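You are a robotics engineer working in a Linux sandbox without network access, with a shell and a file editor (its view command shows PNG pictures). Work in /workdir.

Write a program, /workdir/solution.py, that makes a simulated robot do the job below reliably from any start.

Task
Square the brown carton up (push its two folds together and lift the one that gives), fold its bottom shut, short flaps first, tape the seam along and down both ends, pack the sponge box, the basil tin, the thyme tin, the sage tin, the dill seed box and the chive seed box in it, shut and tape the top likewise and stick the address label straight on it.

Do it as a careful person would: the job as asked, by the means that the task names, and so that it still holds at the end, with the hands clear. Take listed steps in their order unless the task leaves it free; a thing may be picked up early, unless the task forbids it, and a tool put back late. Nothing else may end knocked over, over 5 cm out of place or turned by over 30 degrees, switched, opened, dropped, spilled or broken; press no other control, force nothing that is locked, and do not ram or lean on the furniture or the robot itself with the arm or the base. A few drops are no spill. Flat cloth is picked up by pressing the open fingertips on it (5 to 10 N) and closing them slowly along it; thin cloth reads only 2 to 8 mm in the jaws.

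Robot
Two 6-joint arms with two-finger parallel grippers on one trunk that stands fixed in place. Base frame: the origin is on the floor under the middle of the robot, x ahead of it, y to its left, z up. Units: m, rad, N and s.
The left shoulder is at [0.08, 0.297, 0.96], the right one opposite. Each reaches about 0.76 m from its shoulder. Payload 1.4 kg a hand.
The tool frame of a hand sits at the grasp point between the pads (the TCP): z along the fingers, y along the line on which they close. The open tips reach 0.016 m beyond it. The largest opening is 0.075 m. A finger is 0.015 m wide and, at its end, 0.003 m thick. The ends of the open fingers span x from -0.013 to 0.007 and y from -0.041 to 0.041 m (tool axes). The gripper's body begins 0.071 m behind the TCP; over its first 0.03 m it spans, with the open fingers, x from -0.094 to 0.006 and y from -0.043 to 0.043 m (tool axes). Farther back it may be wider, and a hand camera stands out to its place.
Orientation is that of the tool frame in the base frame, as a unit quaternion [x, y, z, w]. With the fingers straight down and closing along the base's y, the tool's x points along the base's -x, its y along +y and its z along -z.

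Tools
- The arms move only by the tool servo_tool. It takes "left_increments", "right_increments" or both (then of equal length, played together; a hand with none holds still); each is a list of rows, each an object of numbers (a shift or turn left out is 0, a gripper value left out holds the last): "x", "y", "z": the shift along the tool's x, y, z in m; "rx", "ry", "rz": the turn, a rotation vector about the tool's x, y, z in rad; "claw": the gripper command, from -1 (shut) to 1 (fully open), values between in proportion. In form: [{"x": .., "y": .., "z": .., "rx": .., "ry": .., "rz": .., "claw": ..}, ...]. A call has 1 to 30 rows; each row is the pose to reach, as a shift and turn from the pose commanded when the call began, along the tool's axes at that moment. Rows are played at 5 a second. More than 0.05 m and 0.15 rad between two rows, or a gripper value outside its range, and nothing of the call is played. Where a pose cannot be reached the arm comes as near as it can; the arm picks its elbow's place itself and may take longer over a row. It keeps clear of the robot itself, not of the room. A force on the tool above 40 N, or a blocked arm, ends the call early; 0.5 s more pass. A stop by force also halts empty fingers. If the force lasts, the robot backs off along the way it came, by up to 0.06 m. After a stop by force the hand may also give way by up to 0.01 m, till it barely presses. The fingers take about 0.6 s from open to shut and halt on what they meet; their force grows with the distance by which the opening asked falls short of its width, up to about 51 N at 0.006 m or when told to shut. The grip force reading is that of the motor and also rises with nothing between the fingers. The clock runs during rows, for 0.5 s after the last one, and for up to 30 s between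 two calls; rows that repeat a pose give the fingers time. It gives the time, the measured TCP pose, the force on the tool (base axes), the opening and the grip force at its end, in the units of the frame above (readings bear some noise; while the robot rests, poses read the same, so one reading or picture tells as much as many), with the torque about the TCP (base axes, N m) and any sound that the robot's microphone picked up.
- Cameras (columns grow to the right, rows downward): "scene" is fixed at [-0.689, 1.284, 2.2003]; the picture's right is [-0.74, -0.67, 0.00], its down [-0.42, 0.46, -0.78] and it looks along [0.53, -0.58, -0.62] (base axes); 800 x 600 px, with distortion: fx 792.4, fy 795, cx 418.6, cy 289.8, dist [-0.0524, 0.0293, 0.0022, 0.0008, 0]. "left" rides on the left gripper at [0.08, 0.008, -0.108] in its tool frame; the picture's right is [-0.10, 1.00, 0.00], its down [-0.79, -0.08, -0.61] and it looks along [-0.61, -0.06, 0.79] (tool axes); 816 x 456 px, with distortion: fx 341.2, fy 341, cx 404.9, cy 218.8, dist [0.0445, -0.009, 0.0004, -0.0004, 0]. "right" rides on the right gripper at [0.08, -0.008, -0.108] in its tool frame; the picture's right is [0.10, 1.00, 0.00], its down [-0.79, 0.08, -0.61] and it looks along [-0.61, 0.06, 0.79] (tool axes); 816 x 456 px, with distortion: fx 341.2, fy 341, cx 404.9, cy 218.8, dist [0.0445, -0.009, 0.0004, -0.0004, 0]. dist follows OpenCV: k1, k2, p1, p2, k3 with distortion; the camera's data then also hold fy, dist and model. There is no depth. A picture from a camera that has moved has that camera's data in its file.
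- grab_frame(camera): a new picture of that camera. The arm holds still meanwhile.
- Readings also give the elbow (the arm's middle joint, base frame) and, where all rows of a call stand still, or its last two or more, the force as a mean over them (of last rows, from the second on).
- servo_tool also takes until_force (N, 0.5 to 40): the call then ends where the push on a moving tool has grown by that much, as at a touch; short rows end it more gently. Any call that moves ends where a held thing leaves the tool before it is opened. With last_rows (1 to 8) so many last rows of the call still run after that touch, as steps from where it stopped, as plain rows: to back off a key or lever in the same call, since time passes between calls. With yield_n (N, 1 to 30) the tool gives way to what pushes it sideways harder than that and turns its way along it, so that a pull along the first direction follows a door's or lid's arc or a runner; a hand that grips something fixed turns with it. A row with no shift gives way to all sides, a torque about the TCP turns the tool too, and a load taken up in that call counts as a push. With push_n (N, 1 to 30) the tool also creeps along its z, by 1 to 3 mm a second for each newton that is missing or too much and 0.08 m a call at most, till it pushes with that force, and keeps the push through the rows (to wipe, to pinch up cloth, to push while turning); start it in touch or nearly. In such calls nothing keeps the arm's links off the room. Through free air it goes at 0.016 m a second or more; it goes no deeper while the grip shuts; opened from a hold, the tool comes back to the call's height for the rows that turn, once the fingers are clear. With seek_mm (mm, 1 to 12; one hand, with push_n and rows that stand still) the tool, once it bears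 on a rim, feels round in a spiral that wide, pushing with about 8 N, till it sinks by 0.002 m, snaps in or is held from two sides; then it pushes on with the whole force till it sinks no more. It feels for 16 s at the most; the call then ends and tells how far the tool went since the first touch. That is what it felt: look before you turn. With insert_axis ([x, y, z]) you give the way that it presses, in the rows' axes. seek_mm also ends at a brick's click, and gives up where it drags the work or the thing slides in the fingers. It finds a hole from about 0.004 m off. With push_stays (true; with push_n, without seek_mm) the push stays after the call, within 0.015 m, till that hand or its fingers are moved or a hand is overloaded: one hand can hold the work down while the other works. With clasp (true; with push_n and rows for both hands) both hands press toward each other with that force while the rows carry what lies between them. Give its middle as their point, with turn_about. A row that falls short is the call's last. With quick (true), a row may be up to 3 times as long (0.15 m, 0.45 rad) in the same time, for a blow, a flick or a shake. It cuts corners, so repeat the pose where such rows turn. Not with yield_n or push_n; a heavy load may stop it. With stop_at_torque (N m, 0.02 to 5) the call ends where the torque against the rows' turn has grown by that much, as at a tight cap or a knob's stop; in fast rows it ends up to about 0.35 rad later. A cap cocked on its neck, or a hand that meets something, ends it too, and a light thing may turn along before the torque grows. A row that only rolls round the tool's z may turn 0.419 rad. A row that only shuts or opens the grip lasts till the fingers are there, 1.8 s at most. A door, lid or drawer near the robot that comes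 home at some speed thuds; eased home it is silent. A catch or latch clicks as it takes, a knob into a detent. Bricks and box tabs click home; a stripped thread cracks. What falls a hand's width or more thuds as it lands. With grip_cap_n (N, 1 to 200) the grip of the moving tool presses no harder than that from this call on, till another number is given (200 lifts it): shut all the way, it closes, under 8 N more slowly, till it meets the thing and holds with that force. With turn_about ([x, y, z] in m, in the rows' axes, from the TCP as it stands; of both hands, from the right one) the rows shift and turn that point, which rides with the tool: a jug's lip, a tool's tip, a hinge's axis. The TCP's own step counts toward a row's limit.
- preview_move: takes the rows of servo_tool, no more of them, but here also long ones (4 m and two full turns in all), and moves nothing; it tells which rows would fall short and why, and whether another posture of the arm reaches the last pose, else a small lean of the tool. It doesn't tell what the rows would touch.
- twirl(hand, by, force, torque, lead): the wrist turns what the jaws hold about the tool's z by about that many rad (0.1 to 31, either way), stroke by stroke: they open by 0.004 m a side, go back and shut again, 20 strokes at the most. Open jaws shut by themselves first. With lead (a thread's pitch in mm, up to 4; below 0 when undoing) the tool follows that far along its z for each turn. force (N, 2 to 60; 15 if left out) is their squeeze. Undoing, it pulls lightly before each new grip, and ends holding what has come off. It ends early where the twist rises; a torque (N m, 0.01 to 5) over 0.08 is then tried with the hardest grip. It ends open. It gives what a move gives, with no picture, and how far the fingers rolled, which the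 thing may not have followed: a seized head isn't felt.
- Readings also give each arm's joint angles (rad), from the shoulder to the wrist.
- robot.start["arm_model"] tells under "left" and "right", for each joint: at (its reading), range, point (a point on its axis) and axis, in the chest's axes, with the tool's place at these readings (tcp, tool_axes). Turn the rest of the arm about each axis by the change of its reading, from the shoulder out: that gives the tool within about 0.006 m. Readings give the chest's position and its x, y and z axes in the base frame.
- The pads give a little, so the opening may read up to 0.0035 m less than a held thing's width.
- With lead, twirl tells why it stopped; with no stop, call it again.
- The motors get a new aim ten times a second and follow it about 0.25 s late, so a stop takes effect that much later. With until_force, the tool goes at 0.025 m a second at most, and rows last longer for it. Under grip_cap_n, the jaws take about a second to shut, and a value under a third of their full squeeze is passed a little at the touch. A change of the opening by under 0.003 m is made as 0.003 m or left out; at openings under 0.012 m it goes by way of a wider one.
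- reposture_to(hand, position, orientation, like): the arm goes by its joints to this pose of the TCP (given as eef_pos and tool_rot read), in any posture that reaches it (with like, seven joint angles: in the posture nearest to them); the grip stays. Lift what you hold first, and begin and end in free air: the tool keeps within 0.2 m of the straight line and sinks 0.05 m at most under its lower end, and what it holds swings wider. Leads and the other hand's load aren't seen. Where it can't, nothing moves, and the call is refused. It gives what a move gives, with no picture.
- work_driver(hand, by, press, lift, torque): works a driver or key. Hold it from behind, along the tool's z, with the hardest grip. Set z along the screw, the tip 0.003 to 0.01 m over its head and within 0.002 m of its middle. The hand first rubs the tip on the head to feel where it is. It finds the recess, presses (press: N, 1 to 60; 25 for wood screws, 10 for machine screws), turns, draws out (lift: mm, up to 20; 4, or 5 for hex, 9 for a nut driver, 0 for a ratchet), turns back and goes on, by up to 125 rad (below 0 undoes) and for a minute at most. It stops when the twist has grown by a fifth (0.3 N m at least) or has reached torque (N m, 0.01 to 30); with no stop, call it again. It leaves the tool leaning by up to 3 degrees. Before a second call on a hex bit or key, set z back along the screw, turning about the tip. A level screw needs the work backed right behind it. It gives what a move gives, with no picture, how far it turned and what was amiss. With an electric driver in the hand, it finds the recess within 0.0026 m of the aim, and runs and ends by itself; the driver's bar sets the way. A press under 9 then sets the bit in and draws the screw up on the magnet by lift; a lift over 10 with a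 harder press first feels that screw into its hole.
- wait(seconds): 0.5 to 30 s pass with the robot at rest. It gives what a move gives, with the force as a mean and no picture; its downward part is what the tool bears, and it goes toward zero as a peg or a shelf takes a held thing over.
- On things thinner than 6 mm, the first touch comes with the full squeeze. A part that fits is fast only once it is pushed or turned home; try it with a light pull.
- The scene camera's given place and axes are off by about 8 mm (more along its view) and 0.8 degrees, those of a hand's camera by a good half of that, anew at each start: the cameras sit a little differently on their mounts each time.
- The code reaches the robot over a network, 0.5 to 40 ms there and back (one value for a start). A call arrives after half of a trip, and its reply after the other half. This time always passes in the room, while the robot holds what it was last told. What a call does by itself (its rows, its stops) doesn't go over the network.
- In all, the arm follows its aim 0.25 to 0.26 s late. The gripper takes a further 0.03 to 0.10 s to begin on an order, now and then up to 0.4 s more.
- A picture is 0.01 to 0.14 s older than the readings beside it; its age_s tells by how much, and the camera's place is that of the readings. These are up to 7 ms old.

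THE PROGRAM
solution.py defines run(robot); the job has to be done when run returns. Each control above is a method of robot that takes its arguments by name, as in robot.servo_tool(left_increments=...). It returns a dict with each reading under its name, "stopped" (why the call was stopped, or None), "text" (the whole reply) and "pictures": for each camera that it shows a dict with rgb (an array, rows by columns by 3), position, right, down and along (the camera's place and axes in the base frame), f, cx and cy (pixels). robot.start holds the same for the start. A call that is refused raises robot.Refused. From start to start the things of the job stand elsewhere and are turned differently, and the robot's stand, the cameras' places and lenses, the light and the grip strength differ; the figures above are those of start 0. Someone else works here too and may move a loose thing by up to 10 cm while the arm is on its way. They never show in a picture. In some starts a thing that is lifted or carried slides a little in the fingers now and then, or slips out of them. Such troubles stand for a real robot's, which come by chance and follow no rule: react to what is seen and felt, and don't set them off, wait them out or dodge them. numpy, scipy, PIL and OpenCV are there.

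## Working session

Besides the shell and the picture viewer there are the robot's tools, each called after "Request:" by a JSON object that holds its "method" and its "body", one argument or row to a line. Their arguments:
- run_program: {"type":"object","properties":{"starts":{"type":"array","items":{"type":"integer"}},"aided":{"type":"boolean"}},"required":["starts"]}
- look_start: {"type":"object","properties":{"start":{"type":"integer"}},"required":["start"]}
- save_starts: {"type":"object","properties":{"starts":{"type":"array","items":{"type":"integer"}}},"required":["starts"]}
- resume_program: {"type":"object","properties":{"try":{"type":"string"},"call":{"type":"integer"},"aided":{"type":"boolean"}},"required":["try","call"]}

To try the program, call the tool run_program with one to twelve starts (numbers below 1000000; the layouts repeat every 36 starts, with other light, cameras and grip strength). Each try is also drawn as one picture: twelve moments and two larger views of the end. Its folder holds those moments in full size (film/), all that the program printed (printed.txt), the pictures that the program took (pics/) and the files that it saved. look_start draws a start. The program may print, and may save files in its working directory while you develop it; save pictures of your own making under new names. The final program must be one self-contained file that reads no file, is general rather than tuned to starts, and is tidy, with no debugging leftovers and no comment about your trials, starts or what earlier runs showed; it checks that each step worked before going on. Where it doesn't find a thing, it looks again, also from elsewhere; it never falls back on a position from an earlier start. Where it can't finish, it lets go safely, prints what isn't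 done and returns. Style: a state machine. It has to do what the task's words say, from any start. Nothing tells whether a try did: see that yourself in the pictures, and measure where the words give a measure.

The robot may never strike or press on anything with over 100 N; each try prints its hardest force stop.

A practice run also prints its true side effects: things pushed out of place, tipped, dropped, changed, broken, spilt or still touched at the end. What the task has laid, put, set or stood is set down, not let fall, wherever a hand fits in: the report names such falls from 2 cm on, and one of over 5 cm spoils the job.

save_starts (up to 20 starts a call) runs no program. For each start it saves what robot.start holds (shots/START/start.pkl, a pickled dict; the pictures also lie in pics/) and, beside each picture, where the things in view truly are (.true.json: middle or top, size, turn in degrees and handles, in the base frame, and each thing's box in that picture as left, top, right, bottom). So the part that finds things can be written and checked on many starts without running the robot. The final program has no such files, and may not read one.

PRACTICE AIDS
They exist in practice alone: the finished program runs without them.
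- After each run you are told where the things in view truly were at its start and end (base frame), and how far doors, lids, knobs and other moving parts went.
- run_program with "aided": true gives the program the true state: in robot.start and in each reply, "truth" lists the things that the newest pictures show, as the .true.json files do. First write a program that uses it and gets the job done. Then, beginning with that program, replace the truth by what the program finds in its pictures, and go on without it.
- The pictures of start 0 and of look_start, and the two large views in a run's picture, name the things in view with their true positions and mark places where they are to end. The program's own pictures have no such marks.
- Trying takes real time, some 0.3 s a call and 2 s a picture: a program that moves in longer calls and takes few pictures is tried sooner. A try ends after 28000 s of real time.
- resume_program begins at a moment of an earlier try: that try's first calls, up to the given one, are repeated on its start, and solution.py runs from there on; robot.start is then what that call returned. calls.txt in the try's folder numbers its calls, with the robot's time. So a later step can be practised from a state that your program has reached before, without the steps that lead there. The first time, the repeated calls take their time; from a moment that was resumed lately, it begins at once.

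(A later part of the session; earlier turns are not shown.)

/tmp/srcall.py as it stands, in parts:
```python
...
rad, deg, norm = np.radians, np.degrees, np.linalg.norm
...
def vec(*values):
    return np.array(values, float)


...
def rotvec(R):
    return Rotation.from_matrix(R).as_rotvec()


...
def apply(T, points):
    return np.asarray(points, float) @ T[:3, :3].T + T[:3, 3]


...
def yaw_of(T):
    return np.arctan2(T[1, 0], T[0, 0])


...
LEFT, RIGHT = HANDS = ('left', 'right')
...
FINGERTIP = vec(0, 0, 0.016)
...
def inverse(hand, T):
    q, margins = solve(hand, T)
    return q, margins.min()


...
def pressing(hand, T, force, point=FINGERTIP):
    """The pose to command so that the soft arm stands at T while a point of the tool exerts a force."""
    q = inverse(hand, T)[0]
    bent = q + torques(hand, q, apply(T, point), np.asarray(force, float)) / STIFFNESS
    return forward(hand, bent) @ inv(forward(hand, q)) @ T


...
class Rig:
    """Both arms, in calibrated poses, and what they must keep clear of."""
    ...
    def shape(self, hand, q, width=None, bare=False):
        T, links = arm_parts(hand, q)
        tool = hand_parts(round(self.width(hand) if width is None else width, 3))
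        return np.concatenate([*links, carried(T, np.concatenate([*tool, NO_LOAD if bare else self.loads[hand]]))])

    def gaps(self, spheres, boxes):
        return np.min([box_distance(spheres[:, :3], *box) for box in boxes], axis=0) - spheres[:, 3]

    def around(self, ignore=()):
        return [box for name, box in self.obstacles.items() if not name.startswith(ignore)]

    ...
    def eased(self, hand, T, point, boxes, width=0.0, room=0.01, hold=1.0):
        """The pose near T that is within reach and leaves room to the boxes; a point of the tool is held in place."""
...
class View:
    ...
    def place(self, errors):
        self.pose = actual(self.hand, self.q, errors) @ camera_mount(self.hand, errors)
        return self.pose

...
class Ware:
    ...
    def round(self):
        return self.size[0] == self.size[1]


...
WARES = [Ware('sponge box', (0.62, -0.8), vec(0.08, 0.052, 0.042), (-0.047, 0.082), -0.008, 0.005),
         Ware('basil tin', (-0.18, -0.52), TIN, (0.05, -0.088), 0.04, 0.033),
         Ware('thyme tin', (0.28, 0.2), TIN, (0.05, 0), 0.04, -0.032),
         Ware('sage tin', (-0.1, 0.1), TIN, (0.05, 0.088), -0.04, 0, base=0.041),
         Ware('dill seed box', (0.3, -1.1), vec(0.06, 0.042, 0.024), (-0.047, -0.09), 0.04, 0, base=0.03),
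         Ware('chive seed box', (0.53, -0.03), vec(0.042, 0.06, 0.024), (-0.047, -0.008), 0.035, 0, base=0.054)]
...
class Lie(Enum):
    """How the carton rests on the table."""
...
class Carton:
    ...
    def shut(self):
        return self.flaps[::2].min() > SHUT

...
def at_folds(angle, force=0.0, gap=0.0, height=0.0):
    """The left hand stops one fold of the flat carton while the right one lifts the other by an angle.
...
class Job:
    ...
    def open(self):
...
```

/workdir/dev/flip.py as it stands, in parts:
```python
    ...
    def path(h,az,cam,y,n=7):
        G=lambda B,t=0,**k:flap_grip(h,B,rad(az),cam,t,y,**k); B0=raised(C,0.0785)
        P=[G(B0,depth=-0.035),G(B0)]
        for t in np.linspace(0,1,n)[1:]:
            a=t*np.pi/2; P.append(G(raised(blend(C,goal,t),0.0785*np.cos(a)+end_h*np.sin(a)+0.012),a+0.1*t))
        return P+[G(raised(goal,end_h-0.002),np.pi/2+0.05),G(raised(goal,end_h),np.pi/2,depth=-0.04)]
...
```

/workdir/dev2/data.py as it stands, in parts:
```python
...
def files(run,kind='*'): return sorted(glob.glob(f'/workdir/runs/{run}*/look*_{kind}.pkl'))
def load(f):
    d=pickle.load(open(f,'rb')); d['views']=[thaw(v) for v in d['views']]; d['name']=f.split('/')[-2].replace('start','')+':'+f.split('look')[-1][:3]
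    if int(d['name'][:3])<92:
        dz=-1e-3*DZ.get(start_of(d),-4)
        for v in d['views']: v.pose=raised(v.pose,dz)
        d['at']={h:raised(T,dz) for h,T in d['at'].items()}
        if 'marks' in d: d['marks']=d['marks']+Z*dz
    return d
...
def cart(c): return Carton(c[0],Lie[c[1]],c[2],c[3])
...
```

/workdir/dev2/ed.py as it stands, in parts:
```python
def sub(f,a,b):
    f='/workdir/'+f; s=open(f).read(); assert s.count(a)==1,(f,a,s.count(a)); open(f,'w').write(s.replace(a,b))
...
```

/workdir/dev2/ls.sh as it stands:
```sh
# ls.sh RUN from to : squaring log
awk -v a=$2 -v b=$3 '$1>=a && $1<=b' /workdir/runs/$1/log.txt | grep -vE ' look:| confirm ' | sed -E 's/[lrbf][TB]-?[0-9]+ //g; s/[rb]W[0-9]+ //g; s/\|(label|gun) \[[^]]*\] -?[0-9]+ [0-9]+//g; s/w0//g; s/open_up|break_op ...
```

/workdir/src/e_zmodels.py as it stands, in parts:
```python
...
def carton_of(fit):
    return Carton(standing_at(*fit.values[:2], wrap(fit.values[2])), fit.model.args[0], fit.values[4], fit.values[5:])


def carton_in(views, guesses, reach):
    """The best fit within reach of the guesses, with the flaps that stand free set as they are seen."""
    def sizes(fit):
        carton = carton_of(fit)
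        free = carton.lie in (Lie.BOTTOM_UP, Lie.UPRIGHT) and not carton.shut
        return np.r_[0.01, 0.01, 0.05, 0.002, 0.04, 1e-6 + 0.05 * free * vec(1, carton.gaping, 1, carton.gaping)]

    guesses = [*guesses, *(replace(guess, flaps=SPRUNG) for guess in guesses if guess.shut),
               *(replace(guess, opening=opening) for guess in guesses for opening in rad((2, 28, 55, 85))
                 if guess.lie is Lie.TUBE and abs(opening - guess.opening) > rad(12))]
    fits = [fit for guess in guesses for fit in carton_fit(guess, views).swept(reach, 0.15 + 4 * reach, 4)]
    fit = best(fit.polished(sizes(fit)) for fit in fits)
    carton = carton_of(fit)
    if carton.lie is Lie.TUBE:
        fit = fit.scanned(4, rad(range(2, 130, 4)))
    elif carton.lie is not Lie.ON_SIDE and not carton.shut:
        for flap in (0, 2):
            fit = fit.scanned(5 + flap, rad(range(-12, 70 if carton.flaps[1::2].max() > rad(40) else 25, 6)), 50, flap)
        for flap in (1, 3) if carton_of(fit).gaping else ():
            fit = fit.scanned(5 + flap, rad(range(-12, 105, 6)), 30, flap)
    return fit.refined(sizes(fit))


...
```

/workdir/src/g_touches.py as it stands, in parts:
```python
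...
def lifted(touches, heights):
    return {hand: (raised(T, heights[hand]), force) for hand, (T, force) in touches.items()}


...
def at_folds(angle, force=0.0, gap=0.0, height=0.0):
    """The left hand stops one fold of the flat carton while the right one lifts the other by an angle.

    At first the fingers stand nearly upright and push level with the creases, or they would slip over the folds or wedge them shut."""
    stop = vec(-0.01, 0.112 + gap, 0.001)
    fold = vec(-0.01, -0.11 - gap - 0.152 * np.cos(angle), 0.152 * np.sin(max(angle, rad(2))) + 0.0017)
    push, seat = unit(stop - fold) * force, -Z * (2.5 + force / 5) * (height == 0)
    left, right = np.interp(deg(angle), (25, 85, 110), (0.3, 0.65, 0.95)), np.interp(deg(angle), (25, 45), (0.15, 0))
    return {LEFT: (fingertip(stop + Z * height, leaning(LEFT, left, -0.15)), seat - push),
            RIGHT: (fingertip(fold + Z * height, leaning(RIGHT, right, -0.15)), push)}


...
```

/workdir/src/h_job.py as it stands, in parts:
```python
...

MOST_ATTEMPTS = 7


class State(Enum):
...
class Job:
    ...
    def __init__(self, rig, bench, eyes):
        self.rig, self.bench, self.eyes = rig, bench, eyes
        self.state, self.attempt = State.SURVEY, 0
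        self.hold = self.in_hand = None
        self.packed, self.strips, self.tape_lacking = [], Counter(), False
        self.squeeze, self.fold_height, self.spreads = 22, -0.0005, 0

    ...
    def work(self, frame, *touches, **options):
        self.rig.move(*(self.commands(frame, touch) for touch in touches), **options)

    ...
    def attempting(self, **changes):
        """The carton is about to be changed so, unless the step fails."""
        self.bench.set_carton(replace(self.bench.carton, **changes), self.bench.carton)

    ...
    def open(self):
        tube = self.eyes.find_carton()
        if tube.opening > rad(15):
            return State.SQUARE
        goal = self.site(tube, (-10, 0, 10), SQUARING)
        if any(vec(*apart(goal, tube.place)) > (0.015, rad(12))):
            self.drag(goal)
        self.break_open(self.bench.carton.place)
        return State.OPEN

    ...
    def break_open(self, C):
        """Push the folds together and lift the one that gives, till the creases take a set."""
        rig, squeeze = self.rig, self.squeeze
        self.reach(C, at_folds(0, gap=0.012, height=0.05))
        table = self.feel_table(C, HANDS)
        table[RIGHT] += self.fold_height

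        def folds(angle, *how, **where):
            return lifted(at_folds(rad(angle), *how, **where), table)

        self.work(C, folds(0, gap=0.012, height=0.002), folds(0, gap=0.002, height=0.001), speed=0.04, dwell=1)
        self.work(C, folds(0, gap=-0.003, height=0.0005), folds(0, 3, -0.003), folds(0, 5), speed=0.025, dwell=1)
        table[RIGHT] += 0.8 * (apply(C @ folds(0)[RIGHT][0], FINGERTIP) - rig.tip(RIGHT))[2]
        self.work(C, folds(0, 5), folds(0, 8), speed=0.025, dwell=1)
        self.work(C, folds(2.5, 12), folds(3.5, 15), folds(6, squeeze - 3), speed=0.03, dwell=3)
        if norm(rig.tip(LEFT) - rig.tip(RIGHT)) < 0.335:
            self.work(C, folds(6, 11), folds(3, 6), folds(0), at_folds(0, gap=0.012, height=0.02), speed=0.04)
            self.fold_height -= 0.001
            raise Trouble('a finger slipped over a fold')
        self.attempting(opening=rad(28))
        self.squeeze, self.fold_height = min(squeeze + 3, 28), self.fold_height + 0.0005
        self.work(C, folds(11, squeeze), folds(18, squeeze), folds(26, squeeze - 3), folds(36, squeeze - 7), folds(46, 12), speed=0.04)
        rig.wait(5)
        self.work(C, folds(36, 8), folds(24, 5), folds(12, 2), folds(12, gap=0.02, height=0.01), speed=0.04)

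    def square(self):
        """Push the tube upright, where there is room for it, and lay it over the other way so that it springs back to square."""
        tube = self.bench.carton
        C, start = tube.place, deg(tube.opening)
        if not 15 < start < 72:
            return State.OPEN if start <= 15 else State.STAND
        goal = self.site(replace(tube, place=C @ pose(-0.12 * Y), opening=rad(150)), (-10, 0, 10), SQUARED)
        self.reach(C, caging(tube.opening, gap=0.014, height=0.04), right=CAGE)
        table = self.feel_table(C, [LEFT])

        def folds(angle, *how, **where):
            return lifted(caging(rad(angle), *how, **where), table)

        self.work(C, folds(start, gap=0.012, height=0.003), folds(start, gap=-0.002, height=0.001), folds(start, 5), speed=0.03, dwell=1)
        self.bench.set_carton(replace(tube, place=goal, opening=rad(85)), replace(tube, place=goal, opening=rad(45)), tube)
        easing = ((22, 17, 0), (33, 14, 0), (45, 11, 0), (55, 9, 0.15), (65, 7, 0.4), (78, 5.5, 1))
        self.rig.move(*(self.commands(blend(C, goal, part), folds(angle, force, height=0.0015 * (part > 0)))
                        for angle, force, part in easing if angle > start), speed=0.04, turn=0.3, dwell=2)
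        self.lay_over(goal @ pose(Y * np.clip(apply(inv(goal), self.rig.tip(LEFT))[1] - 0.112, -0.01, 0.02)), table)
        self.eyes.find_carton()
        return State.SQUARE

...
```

```bash
cd /workdir; python3 dev2/an.py 106 | cut -c1-170; bash dev2/ls.sh 106_start9 150 510 150 | grep -v "STATE\|travel\|vantage" | head -90
```

```text
== 106_start11
    | min share {'carton': 0.42}
== 106_start12
   open2 | min share {'carton': 0.41}
== 106_start13
   218 break_open:1962 STOP stopped in row 6 (left hand) 40 N
   218.5 # TROUBLE a hand met something
   open2 open3 | min share {'carton': 0.45}
== 106_start7
   open2 | min share {'carton': 0.49}
== 106_start9
   317 carton n2 0.40 TUBE [0.504 0.039] yaw 2 open 6 [-0 -0 0 0.] vs guess [1, 23, 0] ERR [-5, 22, 0] 14 [0 0 0 0.]
   396 carton n2 0.38 TUBE [0.504 0.022] yaw -0 open 9 [-0 -0 0 0.] vs guess [0, 20, 0] ERR [-5, 19, 0] 15 [0 0 0 0.]
   426.7 # TROUBLE a finger slipped over a fold
   509 carton n4 0.60 TUBE [0.503 0.01 ] yaw 1 open 16 [-0 -0 0 0.] vs guess [0, 1, 1] ERR [-5, 0, 0] 15 [0 0 0 0.]
   607 carton n2 0.50 BOTTOM_UP [ 0.456 -0.016] yaw 11 open 84 [-2 -3 3 -1.] vs guess [9, -36, 1] ERR [1, 1, -1] 84 [ 1 -2 0 0.]
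   open2 open3 open4 open5 | min share {'carton': 0.38}
150.9 tour:1335 lW2 [0.512,0.008,0.742] -86 0  l[291,462,974]F[0,0,0]w75 r[386,-106,997]F[0,0,1]w75
154.5 calibrate:1348 [0.512,0.008,0.742] -86 0   l[291,462,974]F[0,-1,0]w75 r[330,-332,964]F[-1,0,-2]w75
154.5 # survey n46 share 0.00 cpu 145  
193.3 # carton n2  [0.508 0.006] yaw 3 open 2  dz 3 vs guess [0,-2,-1] ERR [-4,-2,-1]  2  
200.7 :1954 lW2 [0.512,0.008,0.742] -86 0  l[490,129,792]F[2,0,2] r[444,-208,889]F[-1,2,1]w75
205.6 :1954 lW2 [0.512,0.008,0.742] -86 0   l[490,129,792]F[-1,2,1] r[515,-267,797]F[2,0,1]
209.6 feel_table:1948 lW2 [0.512,0.008,0.742] -86 0   l[487,132,739]F[-6,3,9] r[514,-269,739]F[-4,-1,8]
211.1 :1961 lW2 [0.512,0.008,0.742] -86 0  l[490,120,740]F[-5,2,2] r[513,-258,743]F[6,0,-1]
212.9 :1962 lW2 [0.513,0.008,0.742] -86 0  l[490,116,740]F[4,4,5] r[512,-252,744]F[7,-4,-2]
214.5 :1964 lW2 [0.514,0.008,0.742] -86 0  l[490,115,740]F[-5,9,4] r[512,-250,745]F[-5,-8,0]
217.3 :1965 lW2 [0.514,0.008,0.745] -86 2  l[490,111,741]F[3,17,6] r[511,-245,756]F[1,-18,-1]
220.7 :1972 lW2 [0.518,0.014,0.774] -87 17  l[491,115,741]F[-2,11,2] r[513,-227,850]F[-4,-20,3]
230.6 :1974 lW2 [0.518,0.009,0.742] -87 0   l[490,137,747]F[5,-2,-1] r[513,-271,779]F[-3,0,-2]
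240.9 # carton n2  [0.514 0.007] yaw 2 open 2  dz 3 vs guess [7,1,-1] ERR [-4,-2,-1]  2  
247.4 drag:1937 lW2 [0.518,0.009,0.742] -87 0  l[502,81,800]F[-6,2,1] r[441,-202,921]F[2,-1,-1]w75
251.1 drag:1937 lW2 [0.518,0.009,0.742] -87 0  l[502,81,799]F[-5,0,0] r[509,-98,803]F[-7,-1,1]
254.9 drag:1938 lW2 [0.518,0.009,0.742] -87 0  l[500,86,747]F[-4,2,7] r[507,-102,751]F[-5,-2,9]
256.5 drag:1940 lW2 [0.515,0.015,0.742] -87 0  l[496,92,747]F[6,-2,4] r[502,-94,752]F[7,-4,8]
257.7 drag:1942 lW2 [0.51,0.017,0.742] -88 0  l[490,95,795]F[1,-2,-2] r[490,-90,797]F[0,1,-3]
267.4 # carton n2  [0.504 0.016] yaw 2 open 2  dz 3 vs guess [4,-2,2] ERR [-6,-1,0]  2  
274.2 :1954 lW2 [0.51,0.017,0.742] -88 0  l[490,139,792]F[3,0,-1] r[426,-196,889]F[2,-1,-2]w75
280.4 :1954 lW2 [0.51,0.017,0.742] -88 0  l[489,139,791]F[2,0,0] r[505,-259,796]F[-6,0,0]
284.6 feel_table:1948 lW2 [0.51,0.017,0.742] -88 0  l[487,142,739]F[-6,2,8] r[503,-259,739]F[-5,-1,8]
286.1 :1961 lW2 [0.51,0.017,0.742] -88 0  l[490,129,742]F[-5,1,2] r[504,-250,746]F[1,0,-1]
287.9 :1962 lW2 [0.51,0.017,0.742] -88 0  l[489,125,740]F[3,4,4] r[503,-243,744]F[6,-4,0]
289.4 :1964 lW2 [0.51,0.017,0.743] -88 0  l[489,124,740]F[-6,9,2] r[502,-242,746]F[3,-7,0]
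292.6 :1965 lW2 [0.51,0.017,0.746] -88 2  l[489,119,741]F[4,20,6] r[503,-235,757]F[4,-21,-1]
296.1 :1972 lW50 [0.51,0.017,0.743] -88 1  l[490,124,741]F[0,10,3] r[502,-190,854]F[4,-11,10]
306.0 :1974 lW14 [0.51,0.017,0.742] -88 0  l[490,146,748]F[6,-2,-2] r[504,-262,781]F[-3,2,-2]
317.3 # carton n2  [0.504 0.039] yaw 2 open 6  dz 6 vs guess [1,23,0] ERR [-5,22,0]  14  
324.2 drag:1937 lW14 [0.51,0.017,0.742] -88 0  l[492,114,800]F[-2,0,1] r[435,-191,922]F[-2,1,1]w75
328.0 drag:1937 lW14 [0.51,0.017,0.742] -88 0  l[492,114,799]F[-2,0,1] r[495,-66,802]F[-5,-2,1]
332.4 drag:1938 lW2 [0.51,0.018,0.742] -88 0  l[489,118,746]F[-5,2,7] r[496,-69,751]F[1,0,8]
334.0 drag:1940 lW2 [0.509,0.003,0.742] -90 0  l[490,102,746]F[-3,6,10] r[493,-86,752]F[5,0,6]
335.2 drag:1942 lW3 [0.508,0.001,0.742] -90 0  l[490,95,796]F[-1,1,-2] r[490,-88,801]F[6,2,-2]
345.0 # carton n2  [0.504 0.001] yaw 0 open 4  dz 2 vs guess [4,-17,0] ERR [-4,0,0]  3  
352.9 :1954 lW3 [0.508,0.001,0.742] -90 0  l[494,123,792]F[2,-1,1] r[425,-196,894]F[2,0,-1]w75
358.7 :1954 lW3 [0.508,0.001,0.742] -90 0   l[493,124,791]F[0,0,2] r[495,-274,798]F[-6,1,0]
362.8 feel_table:1948 lW3 [0.508,0.001,0.742] -90 0  l[491,127,739]F[-4,2,8] r[493,-273,739]F[-1,0,10]
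364.4 :1961 lW3 [0.508,0.001,0.742] -90 0  l[494,116,741]F[-2,1,2] r[494,-264,747]F[-2,0,1]
366.1 :1962 lW3 [0.508,0.002,0.742] -90 0  l[493,111,740]F[4,2,3] r[494,-258,747]F[4,-4,0]
367.7 :1964 lW3 [0.508,0.002,0.742] -90 0  l[493,110,740]F[-1,8,4] r[494,-256,745]F[0,-7,1]
371.2 :1965 lW7 [0.508,0.002,0.742] -90 0  l[492,104,742]F[3,23,6] r[495,-248,757]F[5,-26,1]
375.0 :1972 lW52 [0.508,0.002,0.742] -90 0  l[494,109,741]F[4,10,4] r[496,-202,853]F[-7,-12,8]
384.9 :1974 lW15 [0.509,0.003,0.742] -90 0   l[493,133,747]F[7,-2,-3] r[494,-277,780]F[7,0,-3]
396.7 # carton n2  [0.504 0.022] yaw -0 open 9  dz 3 vs guess [0,20,0] ERR [-5,19,0]  15  
404.5 :1954 lW15 [0.509,0.003,0.742] -90 0  l[495,145,792]F[-8,2,1] r[430,-204,922]F[0,1,2]w75
409.9 :1954 lW15 [0.509,0.003,0.742] -90 0  l[495,144,793]F[-5,1,0] r[493,-253,798]F[-2,0,2]
414.2 feel_table:1948 lW2 [0.509,0.003,0.747] -90 2  l[492,148,739]F[2,0,7] r[491,-253,745]F[0,-2,20]
415.9 :1961 lW2 [0.51,0.004,0.744] -90 1  l[493,137,740]F[-5,2,0] r[492,-243,752]F[5,0,-2]
417.7 :1962 lW2 [0.51,0.006,0.742] -90 0  l[493,121,742]F[2,0,1] r[493,-223,755]F[-2,0,0]
419.2 :1964 lW3 [0.507,0.001,0.742] -89 0  l[494,111,744]F[2,0,1] r[493,-213,756]F[-2,-1,0]
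422.8 :1965 lW4 [0.507,-0.002,0.742] -89 0  l[494,56,772]F[-2,1,0] r[489,-153,787]F[3,0,-2]
426.7 :1967 lW3 [0.507,0.011,0.742] -89 0  l[492,145,759]F[0,-1,-2] r[492,-251,766]F[0,1,-3]
426.7 # TROUBLE a finger slipped over a fold
428.1 back_off:536 lW3 [0.507,0.011,0.742] -89 0  l[491,171,786]F[1,-1,-3] r[492,-251,766]F[0,0,-3]
429.5 back_off:536 lW3 [0.507,0.011,0.742] -89 0  l[491,170,823]F[0,-1,-2] r[492,-251,766]F[0,1,-2]
430.9 back_off:536 lW3 [0.507,0.011,0.742] -89 0   l[491,170,824]F[1,0,-3] r[491,-277,795]F[0,1,-2]
440.6 # carton n2  [0.503 0.01 ] yaw 0 open 3  dz 4 vs guess [-1,-12,1] ERR [-4,-1,-1]  3  
446.1 # carton n2  [0.503 0.009] yaw -0 open 3  dz 3 vs guess [0,-1,-1] ERR [-4,-2,-1]  3  
453.3 :1954 lW3 [0.507,0.011,0.742] -89 0  l[494,132,791]F[-6,3,0] r[430,-205,890]F[-1,2,2]w75
458.5 :1954 lW3 [0.507,0.011,0.742] -89 0  l[494,132,791]F[-3,1,1] r[493,-266,798]F[-8,0,0]
462.6 feel_table:1948 lW3 [0.507,0.011,0.742] -89 0  l[492,135,739]F[-2,2,8] r[491,-267,740]F[0,-1,8]
464.2 :1961 lW3 [0.507,0.011,0.742] -89 0  l[493,124,741]F[-5,1,1] r[492,-258,746]F[5,-1,-2]
465.9 :1962 lW4 [0.508,0.01,0.742] -89 0  l[493,118,740]F[6,3,4] r[492,-250,747]F[-4,-4,2]
467.5 :1964 lW4 [0.508,0.01,0.742] -89 0  l[493,117,740]F[3,7,4] r[493,-249,747]F[-2,-8,1]
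471.0 :1965 lW8 [0.508,0.01,0.742] -89 0  l[492,111,742]F[-5,24,4] r[492,-241,758]F[3,-23,0]
474.8 :1972 lW50 [0.508,0.01,0.743] -89 1  l[494,116,741]F[4,11,4] r[493,-197,852]F[5,-12,10]
484.7 :1974 lW15 [0.508,0.01,0.742] -89 0  l[494,141,747]F[5,0,-2] r[492,-270,780]F[4,2,-2]
509.3 # carton n4  [0.503 0.01 ] yaw 1 open 16  dz 2 vs guess [0,1,1] ERR [-5,0,0]  15  
```

```bash
cd /workdir && cat > dev2/wm.py <<'E'
import sys,glob,pickle
import numpy as np
for run in sys.argv[1:]:
  for dd in sorted(glob.glob(f'/workdir/runs/{run}*')):
    last={}; print('==',dd.split('/')[-1])
    for f in sorted(glob.glob(dd+'/look*.pkl')):
        d=pickle.load(open(f,'rb')); o=''
        for n,t in d['truth'].items():
            if n.endswith(('tin','box','board')):
                c=np.array(t['centre'])
                if n in last and np.abs(c-last[n]).max()>0.0025 and c[2]<0.775: o+=f" {n.split()[0]}{((c-last[n])*1e3).round().astype(int)[:2].tolist()}"
                last[n]=c
        if o: print(round(d['clock']),d['kind'],o)
E
dev2/py dev2/wm.py 106; for s in 7 11 12 13; do echo == $s; bash dev2/ls.sh 106_start$s 150 510 120 | grep -E "# carton|:197[24]|square:|lay_over|STOP" | sed -E 's/vs guess [^E]*//'; done | cut -c1-112
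```

```text
== 106_start11
271 carton  sponge[1, 4] basil[2, 4] thyme[14, 26] sage[1, 3] dill[1, 4] chive[1, 4]
284 confirm  goods[1, 4]
== 106_start12
== 106_start13
322 carton  sponge[7, 14] basil[5, 11] thyme[5, 11] sage[10, 23] dill[4, 12] chive[4, 12]
== 106_start7
322 carton  thyme[-5, 0] sage[1, 4]
== 106_start9
317 carton  sponge[0, 13] basil[-1, 12] thyme[0, 12] sage[0, 12] dill[-2, 18] chive[0, 13]
397 carton  basil[8, 14]
520 confirm  goods[0, 14]
== 7
194.8 # carton n2  [0.485 0.097] yaw -16 open 2  dz 2 ERR [-3,-2,0]  2  
223.3 # carton n2  [0.455 0.118] yaw -2 open 2  dz 2 ERR [-2,-1,0]  2  
249.9 :1972 lW49 [0.46,0.125,0.743] -91 1  l[447,233,740]F[1,13,6] r[444,-83,851]F[1,-11,10]
260.2 :1974 lW14 [0.458,0.124,0.742] -92 0  l[449,251,747]F[1,-1,-2] r[436,-159,777]F[3,2,-1]
271.2 # carton n2  [0.456 0.123] yaw -2 open 14  dz 2 ERR [-2,-1,0]  14  
299.9 :1972 lW81 [0.452,0.09,0.759] -94 6  l[444,204,752]F[-4,0,1] r[451,-45,853]F[-6,-4,0]
310.2 :1974 lW32 [0.458,0.113,0.742] -93 0  l[451,254,747]F[1,-1,-2] r[437,-154,777]F[4,2,-2]
322.5 # carton n2  [0.457 0.121] yaw -2 open 32  dz 2 ERR [-3,-1,0]  32  
331.3 square:1983 lW32 [0.46,0.122,0.742] -92 0  l[453,249,782]F[-3,0,2] r[381,-81,924]F[1,0,0]w74
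335.9 square:1983 lW32 [0.46,0.122,0.742] -92 0  l[453,249,782]F[-1,-1,0] r[438,-107,854]F[-1,0,0]w45
343.1 square:1989 lW30 [0.46,0.122,0.742] -92 0  l[450,233,740]F[-3,5,5] r[436,-92,814]F[1,-5,1]w45
348.3 square:1992 lW85 [0.456,-0.002,0.745] -92 2  l[447,110,744]F[0,4,-1] r[438,-106,887]F[5,-1,4]w46
351.0 lay_over:2006 lW117 [0.456,-0.004,0.743] -92 1  l[446,109,740]F[-4,0,3] r[441,-39,871]F[-3,-1,7]w45
355.2 lay_over:2007 [0.455,-0.005,0.742] -92 0  l[456,349,938]F[7,3,1] r[441,-39,870]F[-4,-2,5]w45
359.6 lay_over:2008 [0.453,-0.017,0.742] -92 0  l[456,349,938]F[5,2,1] r[436,-12,839]F[-1,-10,27]w44
363.9 lay_over:2009 [0.453,-0.015,0.742] -92 0  l[455,349,938]F[4,2,1] r[436,-119,923]F[1,0,-3]w45
372.8 # carton n2  [ 0.451 -0.017] yaw -1 open 88  dz 2 ERR [-2,-2,1]  88  
420.3 # carton n2 share 0.49 cpu 4 BOTTOM_UP [ 0.418 -0.043] yaw 10 open 84  dz 2 ERR [-1,-1,0]  84  
== 11
193.7 # carton n2  [0.465 0.059] yaw 1 open 2  dz 5 ERR [-3,-1,-1]  2  
220.8 # carton n2  [0.448 0.088] yaw 3 open 2  dz 5 ERR [-5,2,0]  2  
249.2 :1972 lW46 [0.454,0.102,0.742] -87 0  l[429,207,740]F[-6,18,12] r[453,-110,848]F[-4,-13,5]
259.1 :1974 lW17 [0.454,0.097,0.742] -87 0   l[431,220,746]F[1,0,-2] r[453,-189,776]F[-1,0,-2]
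270.6 # carton n2  [0.45 0.1 ] yaw 3 open 17  dz 5 ERR [-4,1,0]  17  
280.1 square:1983 lW17 [0.454,0.099,0.742] -87 0  l[435,224,781]F[-5,1,2] r[385,-120,924]F[1,0,-1]w75
284.5 square:1983 lW17 [0.454,0.099,0.742] -87 0  l[435,224,781]F[-2,0,1] r[453,-146,817]F[-6,-1,0]w45
291.8 square:1989 lW16 [0.453,0.112,0.742] -87 0  l[431,220,739]F[-5,9,13] r[451,-119,782]F[3,0,0]w45
298.2 square:1992 lW82 [0.462,-0.018,0.744] -87 1  l[440,90,742]F[-5,5,-2] r[452,-130,886]F[5,-1,3]w47
301.0 lay_over:2006 lW116 [0.462,-0.019,0.743] -87 1  l[440,92,740]F[0,2,3] r[449,-56,871]F[-5,-1,6]w45
305.0 lay_over:2007 [0.461,-0.021,0.742] -87 0  l[429,331,938]F[-6,-2,-2] r[449,-56,870]F[-2,0,6]w45
309.3 lay_over:2008 [0.458,-0.033,0.742] -86 0  l[430,331,939]F[-1,0,-1] r[441,-30,839]F[0,-8,26]w45
313.7 lay_over:2009 [0.459,-0.032,0.742] -86 0  l[430,331,939]F[-1,0,-1] r[452,-137,923]F[-2,0,-2]w45
324.1 # carton n2  [ 0.457 -0.034] yaw 4 open 88  dz 4 ERR [-3,-2,0]  88  
371.7 # carton n2 share 0.42 cpu 4 BOTTOM_UP [ 0.406 -0.067] yaw 9 open 82  dz 4 ERR [-2,0,-1]  82  
== 12
193.1 # carton n2  [0.441 0.09 ] yaw 20 open 2  dz 2 ERR [-4,1,0]  2  
220.1 :1972 lW2 [0.445,0.097,0.774] -70 16  l[392,189,740]F[-7,11,4] r[513,-133,844]F[2,-20,2]
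230.0 :1974 lW2 [0.446,0.092,0.742] -70 0  l[386,209,747]F[3,-1,-2] r[528,-175,779]F[-9,-1,0]
242.7 # carton n2  [0.443 0.092] yaw 20 open 1  dz 3 ERR [-3,1,0]  2  
268.9 :1972 lW53 [0.449,0.091,0.742] -71 0  l[400,191,740]F[-5,10,2] r[500,-103,851]F[2,-10,9]
278.9 :1974 lW16 [0.449,0.092,0.742] -71 0  l[390,214,747]F[3,0,-2] r[527,-172,780]F[2,0,0]
289.3 # carton n2  [0.446 0.094] yaw 19 open 16  dz 1 ERR [-2,3,0]  16  
297.3 square:1983 lW16 [0.449,0.092,0.742] -71 0  l[395,210,781]F[-3,1,1] r[419,-120,924]F[-1,0,0]w75
302.3 square:1983 lW16 [0.449,0.092,0.742] -71 0  l[395,209,781]F[-2,0,1] r[520,-142,816]F[-9,-2,0]w45
309.4 square:1989 lW14 [0.448,0.094,0.742] -71 0  l[400,194,739]F[1,4,7] r[511,-126,775]F[8,-3,0]w45
316.1 square:1992 lW86 [0.486,-0.021,0.746] -82 2  l[458,87,744]F[-5,6,0] r[487,-126,887]F[7,-1,5]w46
318.8 lay_over:2006 lW117 [0.485,-0.023,0.743] -81 1  l[455,87,739]F[0,0,3] r[478,-60,870]F[0,0,8]w45
322.8 lay_over:2007 [0.485,-0.026,0.742] -81 0  l[411,321,937]F[1,0,-2] r[477,-60,869]F[-2,0,7]w45
327.1 lay_over:2008 [0.485,-0.035,0.742] -81 0  l[411,321,937]F[1,1,-2] r[469,-33,840]F[-1,-8,22]w45
331.4 lay_over:2009 [0.485,-0.034,0.742] -81 0  l[411,321,937]F[2,0,0] r[491,-138,924]F[-2,0,-2]w45
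341.8 # carton n2  [ 0.483 -0.035] yaw 9 open 87  dz 2 ERR [-2,-1,0]  88  
388.9 # carton n2 share 0.41 cpu 5 BOTTOM_UP [ 0.39  -0.076] yaw 10 open 74  dz 2 ERR [-4,0,0]  74  
== 13
198.5 # carton n2  [0.393 0.074] yaw 10 open 2  dz 1 ERR [-4,1,0]  2  
218.5 :1962 lW2 [0.396,0.083,0.742] -81 0   l[360,193,739]F[0,0,2] r[424,-176,741]F[0,0,0] STOP stopped in row 6
236.5 # carton n2  [0.393 0.083] yaw 9 open 1  dz 1 ERR [-3,0,0]  2  
244.1 # carton n2  [0.394 0.083] yaw 9 open 2  dz -0 ERR [-2,0,0]  2  
272.8 # carton n2  [0.362 0.062] yaw 2 open 2  dz 0 ERR [-3,1,0]  2  
300.1 :1972 lW48 [0.367,0.064,0.743] -89 1  l[349,171,739]F[-1,11,3] r[364,-145,850]F[-3,-13,7]
310.4 :1974 lW13 [0.367,0.065,0.742] -89 0   l[349,194,747]F[2,-1,-3] r[361,-216,779]F[0,0,-3]
322.3 # carton n2  [0.363 0.064] yaw 1 open 14  dz -0 ERR [-4,-1,0]  13  
351.0 :1972 lW80 [0.372,0.039,0.754] -89 2  l[353,150,751]F[-3,0,1] r[367,-108,851]F[-3,-4,0]
361.3 :1974 lW31 [0.371,0.059,0.742] -90 0   l[351,194,747]F[4,-1,-3] r[360,-213,777]F[2,1,-3]
372.7 # carton n2  [0.369 0.063] yaw 0 open 32  dz -1 ERR [-2,0,0]  31  
380.5 square:1983 lW31 [0.371,0.063,0.742] -90 0  l[358,187,783]F[-3,1,1] r[296,-142,927]F[2,-1,-1]w75
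386.0 square:1983 lW31 [0.371,0.063,0.742] -90 0  l[358,187,783]F[-2,1,1] r[360,-169,854]F[-3,-2,0]w45
393.0 square:1989 lW31 [0.371,0.065,0.742] -90 0  l[358,174,739]F[-2,4,3] r[359,-151,814]F[-1,-4,4]w45
398.6 square:1992 lW88 [0.402,-0.067,0.747] -91 2  l[390,44,746]F[-2,4,0] r[386,-169,887]F[-1,-1,2]w45
401.2 lay_over:2006 lW116 [0.4,-0.072,0.742] -90 0  l[389,43,739]F[0,1,4] r[387,-106,870]F[0,0,5]w45
405.1 lay_over:2007 [0.4,-0.073,0.742] -90 0  l[388,284,936]F[-3,-1,-2] r[387,-106,870]F[0,0,5]w45
409.5 lay_over:2008 [0.398,-0.076,0.742] -91 0  l[389,284,936]F[-1,0,-1] r[382,-73,838]F[-1,-8,27]w45
413.9 lay_over:2009 [0.398,-0.075,0.742] -91 0   l[389,284,937]F[1,0,-1] r[387,-184,923]F[-2,-1,-2]w45
423.9 # carton n2  [ 0.396 -0.077] yaw 0 open 88  dz 0 ERR [-2,-2,1]  87  
470.3 # carton n2 share 0.52 cpu 4 BOTTOM_UP [ 0.408 -0.076] yaw -1 open 84  dz -0 ERR [1,-2,-1]  84 
```

```bash
cd /workdir && sed -n 1,142p src/b_arms.py | cut -c1-170 | sed -n 75,142p
```

```text
RESTING_LEVERS = {hand: torques(hand, RESTING, forward(hand, RESTING)[:3, 3], np.eye(3)).T for hand in HANDS}


def droop(hand, q):
    """What the arm's own weight bends each joint beyond its reading."""
    origins, directions, T = joint_axes(hand, q)
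    centres = np.r_[(origins[1:4] + origins[2:5]) / 2, [origins[4], origins[4] + T[:3, :3] @ vec(0.005, 0, 0.07)]]
    weights = 9.81 * vec(1.4, 1.0, 0.45, 0.4, 0.75) * (np.arange(1, 6) >= np.arange(6)[:, None])
    moments = weights @ centres - weights.sum(1)[:, None] * origins
    torque = (np.cross(Z, moments) * directions).sum(1)
    return rad(vec(0, 0.03, 0.03, 0.3, 0.3, 0) * torque + vec(0, 0.05, 0.1, 0.15, 0.15, 0.15) * np.tanh(torque / 0.05))


def actual(hand, q, errors):
    """The tool's pose at readings q, given the joints' errors and the tool's shift in the resting posture."""
    return shifted(forward(hand, q + errors[:6] + droop(hand, q)), errors[6:9] - RESTING_LEVERS[hand] @ errors[:6])


def pressing(hand, T, force, point=FINGERTIP):
    """The pose to command so that the soft arm stands at T while a point of the tool exerts a force."""
    q = inverse(hand, T)[0]
    bent = q + torques(hand, q, apply(T, point), np.asarray(force, float)) / STIFFNESS
    return forward(hand, bent) @ inv(forward(hand, q)) @ T


def reachable(hand, T):
    """T itself, or the pose nearest to it that the arm can take."""
    q, margin = inverse(hand, T)
    if margin > 0.008:
        return T

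    def miss(q):
        P = forward(hand, q)
        return np.r_[P[:3, 3] - T[:3, 3], 0.015 * rotvec(P[:3, :3] @ T[:3, :3].T)]

    low, high = LIMITS[:, 0] + 0.008, LIMITS[:, 1] - 0.008
    low[2] = 0.45
    return forward(hand, least_squares(miss, np.clip(q, low + 1e-4, high - 1e-4), bounds=(low, high), max_nfev=25).x)


@functools.lru_cache(maxsize=None)
def hand_parts(width):
    """Spheres round each finger, the plate behind them, the motor and the camera, in the tool's frame."""
    steps = np.linspace(0, 1, 7)[:, None]
    fingers = [np.concatenate([vec(x0, side * (width / 2 + y0), 0.016) * (1 - steps) + vec(x1, side * (width / 2 + y1), -0.056) * steps
                               for x0, x1 in ((0.007, 0.007), (-0.004, -0.045), (-0.014, -0.096))
                               for y0, y1 in ((0, 0), (0.003, 0.028))]) for side in (-1, 1)]
    slide = 0.045 + 0.28 * width
    plate = grid(np.linspace(-0.094, 0.006, 5), np.linspace(-slide, slide, 5), (-0.06, -0.086))
    camera = apply(pose((0.087, 0, -0.117), Ry(-0.656)), grid((-0.012, 0.012), (-0.02, 0, 0.02), (-0.003, 0.003)))
    return [*map(balls, fingers), balls(plate), balls(grid([-0.044], [0], (-0.11, -0.14, -0.17)), 0.032),
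            balls(np.r_[grid((0, 0.025, 0.05), [0], [-0.123]), camera], 0.012)]


def arm_parts(hand, q):
    """The tool's pose, and spheres round the upper arm, the forearm and the wrist."""
    (top, elbow, knuckle, wrist), link, T = chain(hand, q)
    steps, back = np.linspace(0, 1, 7)[:, None], link[:, 0]
    return T, [balls(top + (elbow - top) * steps[2:], 0.05), balls(elbow + (knuckle - elbow) * steps[1:], 0.045),
               balls([wrist, wrist - 0.04 * back, wrist - 0.07 * back, (knuckle + wrist) / 2 - 0.06 * back], 0.036)]


def camera_mount(hand, errors=np.zeros(15)):
    side = SIDE[hand]
    R = axes((-0.609, -0.059 * side, 0.791), (-0.097 * side, 0.9953, 0))
    return pose((0.08, 0.008 * side, -0.1077), R) @ nudge(errors[9:])
```

```bash
cd /workdir && cat > /tmp/t2.py <<'E'
from data import *
for run,t0 in (('106_start9',267),('106_start11',220),('106_start13',272)):
    ms=pickle.load(open(f'/workdir/runs/{run}/marks3.pkl','rb')); m=ms[0]
    d=[pickle.load(open(f,'rb')) for f in files(run,'carton')]; d=min(d,key=lambda d:abs(d['clock']-t0)); C=d['carton'][0]
    class R: start=dict(left_eef_pos=[.3,.25,1],right_eef_pos=[.3,-.25,1],left_tool_rot=[0,1,0,0],right_tool_rot=[0,1,0,0],left_gripper_width=0,right_gripper_width=0)
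    g=Rig(R); g.obstacles=m['obstacles']; t=pickle.load(open(files(run,'survey')[0],'rb'))['truth']
    print(run,C[:2,3],[(w.name[:3],((g.obstacles[w.name][0][:2,3]-t[w.name]['centre'][:2])*1e3).round().tolist()) for w in WARES])
    def gap(T):
        sp=g.shape(LEFT,inverse(LEFT,T)[0],0.0); x={n:g.gaps(sp,[b]).min() for n,b in g.obstacles.items() if n.endswith(('tin','box','tray'))}; n=min(x,key=x.get); return n[:4],round(x[n]*1e3)
    for a,f,gp in ((0,0,0.012),(6,19,0),(26,19,0),(46,12,0),(24,5,0),(12,0,0.02)):
        T,F=at_folds(rad(a),f,gp)[LEFT]; T=C@T; E=g.eased(LEFT,T,FINGERTIP,g.around(('carton','table')),0.0,room=0.008,hold=5); P=pressing(LEFT,E,C[:3,:3]@F,FINGERTIP)
        print('  ',a,f,gap(T),gap(E),gap(P),deg(rotvec(E[:3,:3]@T[:3,:3].T)).round(),deg(rotvec(P[:3,:3]@E[:3,:3].T)).round(),((apply(P,FINGERTIP)-apply(E,FINGERTIP))*1e3).round())
E
dev2/py /tmp/t2.py
```

```text
106_start9 [0.5041 0.0161] [('spo', [-4.0, 0.0]), ('bas', [-4.0, -0.0]), ('thy', [-4.0, -0.0]), ('sag', [-4.0, -0.0]), ('dil', [-3.0, 0.0]), ('chi', [-3.0, 0.0])]
   0 0 ('tray', 25) ('tray', 25) ('tray', 22) [0. 0. 0.] [1. 0. 0.] [-1.  3. -3.]
   6 19 ('basi', 26) ('basi', 26) ('basi', 60) [0. 0. 0.] [-16.  -1.  -2.] [  5. -60.  24.]
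   26 19 ('basi', 26) ('basi', 26) ('basi', 62) [0. 0. 0.] [-17.  -1.  -2.] [  6. -62.  27.]
   46 12 ('basi', 17) ('basi', 17) ('basi', 34) [0. 0. 0.] [-10.  -1.  -1.] [  3. -35.  17.]
   24 5 ('basi', 26) ('basi', 26) ('basi', 30) [0. 0. 0.] [-4. -0. -0.] [  2. -15.   3.]
   12 0 ('tray', 18) ('tray', 18) ('tray', 15) [0. 0. 0.] [1. 0. 0.] [-1.  3. -3.]
106_start11 [0.4479 0.0878] [('spo', [-3.0, -1.0]), ('bas', [-4.0, 2.0]), ('thy', [-4.0, 1.0]), ('sag', [-4.0, -1.0]), ('dil', [-2.0, 2.0]), ('chi', [-2.0, 1.0])]
   0 0 ('basi', 24) ('basi', 24) ('basi', 22) [0. 0. 0.] [ 1.  0. -0.] [-1.  3. -2.]
   6 19 ('basi', 33) ('basi', 33) ('thym', 66) [0. 0. 0.] [-16.  -0.  -1.] [  3. -56.  23.]
   26 19 ('basi', 32) ('basi', 32) ('thym', 67) [0. 0. 0.] [-17.  -0.  -1.] [  4. -57.  25.]
   46 12 ('thym', 22) ('thym', 22) ('thym', 42) [0. 0. 0.] [-10.   0.  -1.] [  1. -33.  16.]
   24 5 ('basi', 33) ('basi', 33) ('thym', 39) [0. 0. 0.] [-4. -0. -0.] [  1. -14.   3.]
   12 0 ('basi', 19) ('basi', 19) ('basi', 18) [0. 0. 0.] [ 1.  0. -0.] [-1.  2. -2.]
106_start13 [0.3618 0.0615] [('spo', [-2.0, 1.0]), ('bas', [-2.0, 1.0]), ('thy', [-2.0, 0.0]), ('sag', [-2.0, 0.0]), ('dil', [-3.0, 0.0]), ('chi', [-3.0, 1.0])]
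   0 0 ('sage', 19) ('sage', 19) ('sage', 18) [0. 0. 0.] [ 1.  0. -0.] [-1.  3. -2.]
   6 19 ('spon', 23) ('spon', 23) ('spon', 53) [0. 0. 0.] [-16.  -1.  -2.] [  8. -55.  25.]
   26 19 ('spon', 23) ('spon', 23) ('spon', 54) [0. 0. 0.] [-17.  -1.  -2.] [  8. -56.  27.]
   46 12 ('spon', 13) ('spon', 13) ('spon', 29) [0. 0. 0.] [-10.  -0.  -1.] [  3. -31.  17.]
   24 5 ('spon', 23) ('spon', 23) ('spon', 28) [0. 0. 0.] [-4. -0. -0.] [  2. -14.   4.]
   12 0 ('sage', 18) ('sage', 18) ('spon', 17) [0. 0. 0.] [ 1.  0. -0.] [-1.  3. -2.]
```

```bash
cd /workdir && python3 - <<'E'
import sys; sys.path.insert(0,'dev2')
from ed import *
f='src/h_job.py'
sub('src/e_zmodels.py',"""rad((2, 28, 55, 85))
                 if guess.lie is Lie.TUBE and abs(opening - guess.opening) > rad(12))]""","""rad((2, 15, 30, 55, 85))
                 if guess.lie is Lie.TUBE and abs(opening - guess.opening) > rad(6))]""")
sub(f,"self.squeeze, self.fold_height, self.spreads = 22,","self.squeeze, self.fold_height, self.spreads = 24,")
sub(f,"if tube.opening > rad(15):","if tube.opening > AJAR:")
sub(f,"""        if not 15 < start < 72:
            return State.OPEN if start <= 15 else State.STAND""","""        if not AJAR < tube.opening < rad(72):
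            return State.OPEN if tube.opening <= AJAR else State.STAND""")
sub(f,"MOST_ATTEMPTS = 7\n","MOST_ATTEMPTS = 7\nAJAR = rad(10)  # the opening from which a fold can be taken between the jaws\n")
sub(f,"""        def folds(angle, *how, **where):
            return lifted(at_folds(rad(angle), *how, **where), table)

        self.work(C, folds(0, gap=0.012, height=0.002), folds(0, gap=0.002, height=0.001), speed=0.04, dwell=1)
        self.work(C, folds(0, gap=-0.003, height=0.0005), folds(0, 3, -0.003), folds(0, 5), speed=0.025, dwell=1)
""","""        def folds(angle, *how, **where):
            return lifted(at_folds(rad(angle), *how, **where), table)

        self.work(C, folds(0, gap=0.012, height=0.002), folds(0, gap=0.002, height=0.001), speed=0.04, dwell=1)
        self.work(C, folds(0, gap=-0.003, height=0.0005), folds(0, gap=-0.003, height=0.0005), folds(0, 3, -0.003), folds(0, 5), speed=0.025, dwell=1)
""")
sub(f,"self.attempting(opening=rad(28))","self.attempting(opening=rad(15))")
sub(f,"min(squeeze + 3, 28)","min(squeeze + 2, 28)")
sub(f,"folds(12, 2), folds(12, gap=0.02, height=0.01), speed=0.04)","folds(12, 2), folds(12, gap=0.015, height=0.01), folds(12, gap=0.015, height=0.07), speed=0.04)")
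g='src/g_touches.py'
sub(g,"""    At first the fingers stand nearly upright and push level with the creases, or they would slip over the folds or wedge them shut.\"\"\"
    stop = vec(-0.01, 0.112 + gap, 0.001)
""","""    At first the fingers stand nearly upright and push level with the creases, or they would slip over the folds or wedge them shut.
    The left fingertip is either seated on the table or well clear of it, as it jams if it is pushed along.\"\"\"
    stop = vec(-0.01, 0.112 + gap, 0.001 + 0.0015 * (height > 0))
""")
E
grep -n "height=0.0015\|height=0.001" src/h_job.py | cut -c1-170
cat > /tmp/t1.py <<'E'
from data import *
import re
for f in (files('106_start9','carton')[:9]+files('106_start13','carton')[4:6]+files('106_start11','carton')[2:4]+files('106_start12','carton')[2:4])[int(sys.argv[1])::2]:
    d=load(f); gs=[cart(g) for g in d['guesses']]; t0=time.process_time(); t=d['truth']; c=t['brown carton']
    if gs[0].lie is not Lie.TUBE: continue
    o=''
    for reach in (0.04,0.13):
        x=carton_in(d['views'][:2],gs,reach); k=carton_of(x)
        o+=f" | r{reach} sh {x.share:.2f} {k.place[:2,3].round(3)} y{deg(yaw_of(k.place)):.0f} o{deg(k.opening):.0f} dz{x.values[3]*1e3:.0f}"
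        if x.share>0.33: break
    print(d['name'],round(d['clock']),len(gs),o,'TRUE',c['centre'][:2],round(t.get('brown carton left wall',{}).get('now',-1)),round(time.process_time()-t0))
E
(dev2/py /tmp/t1.py 0 > /tmp/o0 & dev2/py /tmp/t1.py 1 > /tmp/o1; wait); sort /tmp/o0 /tmp/o1 | cut -c1-200
```

```text
254:        self.work(C, folds(0, gap=0.012, height=0.002), folds(0, gap=0.002, height=0.001), speed=0.04, dwell=1)
282:        self.work(C, folds(start, gap=0.012, height=0.003), folds(start, gap=-0.002, height=0.001), folds(start, 5), speed=0.03, dwell=1)
285:        self.rig.move(*(self.commands(blend(C, goal, part), folds(angle, force, height=0.0015 * (part > 0)))
296:        def stop(angle, force=0.0, gap=0.0, height=0.001):
106_11:006 271 2  | r0.04 sh 0.53 [0.45  0.099] y3 o16 dz5 TRUE [0.454, 0.099] 17 7
106_11:008 324 3  | r0.04 sh 0.48 [ 0.457 -0.034] y4 o88 dz4 TRUE [0.459, -0.032] 88 9
106_12:006 289 2  | r0.04 sh 0.60 [0.446 0.094] y19 o16 dz1 TRUE [0.449, 0.092] 16 6
106_12:008 342 3  | r0.04 sh 0.59 [ 0.483 -0.035] y9 o87 dz2 TRUE [0.485, -0.034] 88 9
106_13:009 322 2  | r0.04 sh 0.57 [0.363 0.064] y1 o14 dz-0 TRUE [0.367, 0.065] 13 7
106_13:011 373 2  | r0.04 sh 0.45 [0.369 0.063] y0 o32 dz-1 TRUE [0.371, 0.063] 31 7
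106_9:002 193 1  | r0.04 sh 0.58 [0.508 0.006] y3 o2 dz3 TRUE [0.512, 0.008] 2 5
106_9:004 241 2  | r0.04 sh 0.59 [0.514 0.007] y2 o2 dz3 TRUE [0.518, 0.009] 2 7
106_9:006 267 2  | r0.04 sh 0.58 [0.504 0.016] y2 o2 dz3 TRUE [0.51, 0.017] 2 7
106_9:008 317 2  | r0.04 sh 0.58 [0.505 0.016] y2 o15 dz3 TRUE [0.51, 0.017] 14 7
106_9:010 345 2  | r0.04 sh 0.60 [0.504 0.001] y0 o4 dz2 TRUE [0.508, 0.001] 3 7
106_9:012 397 2  | r0.04 sh 0.58 [0.503 0.001] y-0 o16 dz0 TRUE [0.509, 0.003] 15 7
106_9:014 441 1  | r0.04 sh 0.58 [0.502 0.011] y1 o3 dz3 TRUE [0.507, 0.011] 3 5
106_9:015 446 1  | r0.04 sh 0.58 [0.503 0.009] y-0 o3 dz3 TRUE [0.507, 0.011] 3 4
106_9:017 509 2  | r0.04 sh 0.55 [0.503 0.009] y0 o16 dz1 TRUE [0.508, 0.01] 15 7
```

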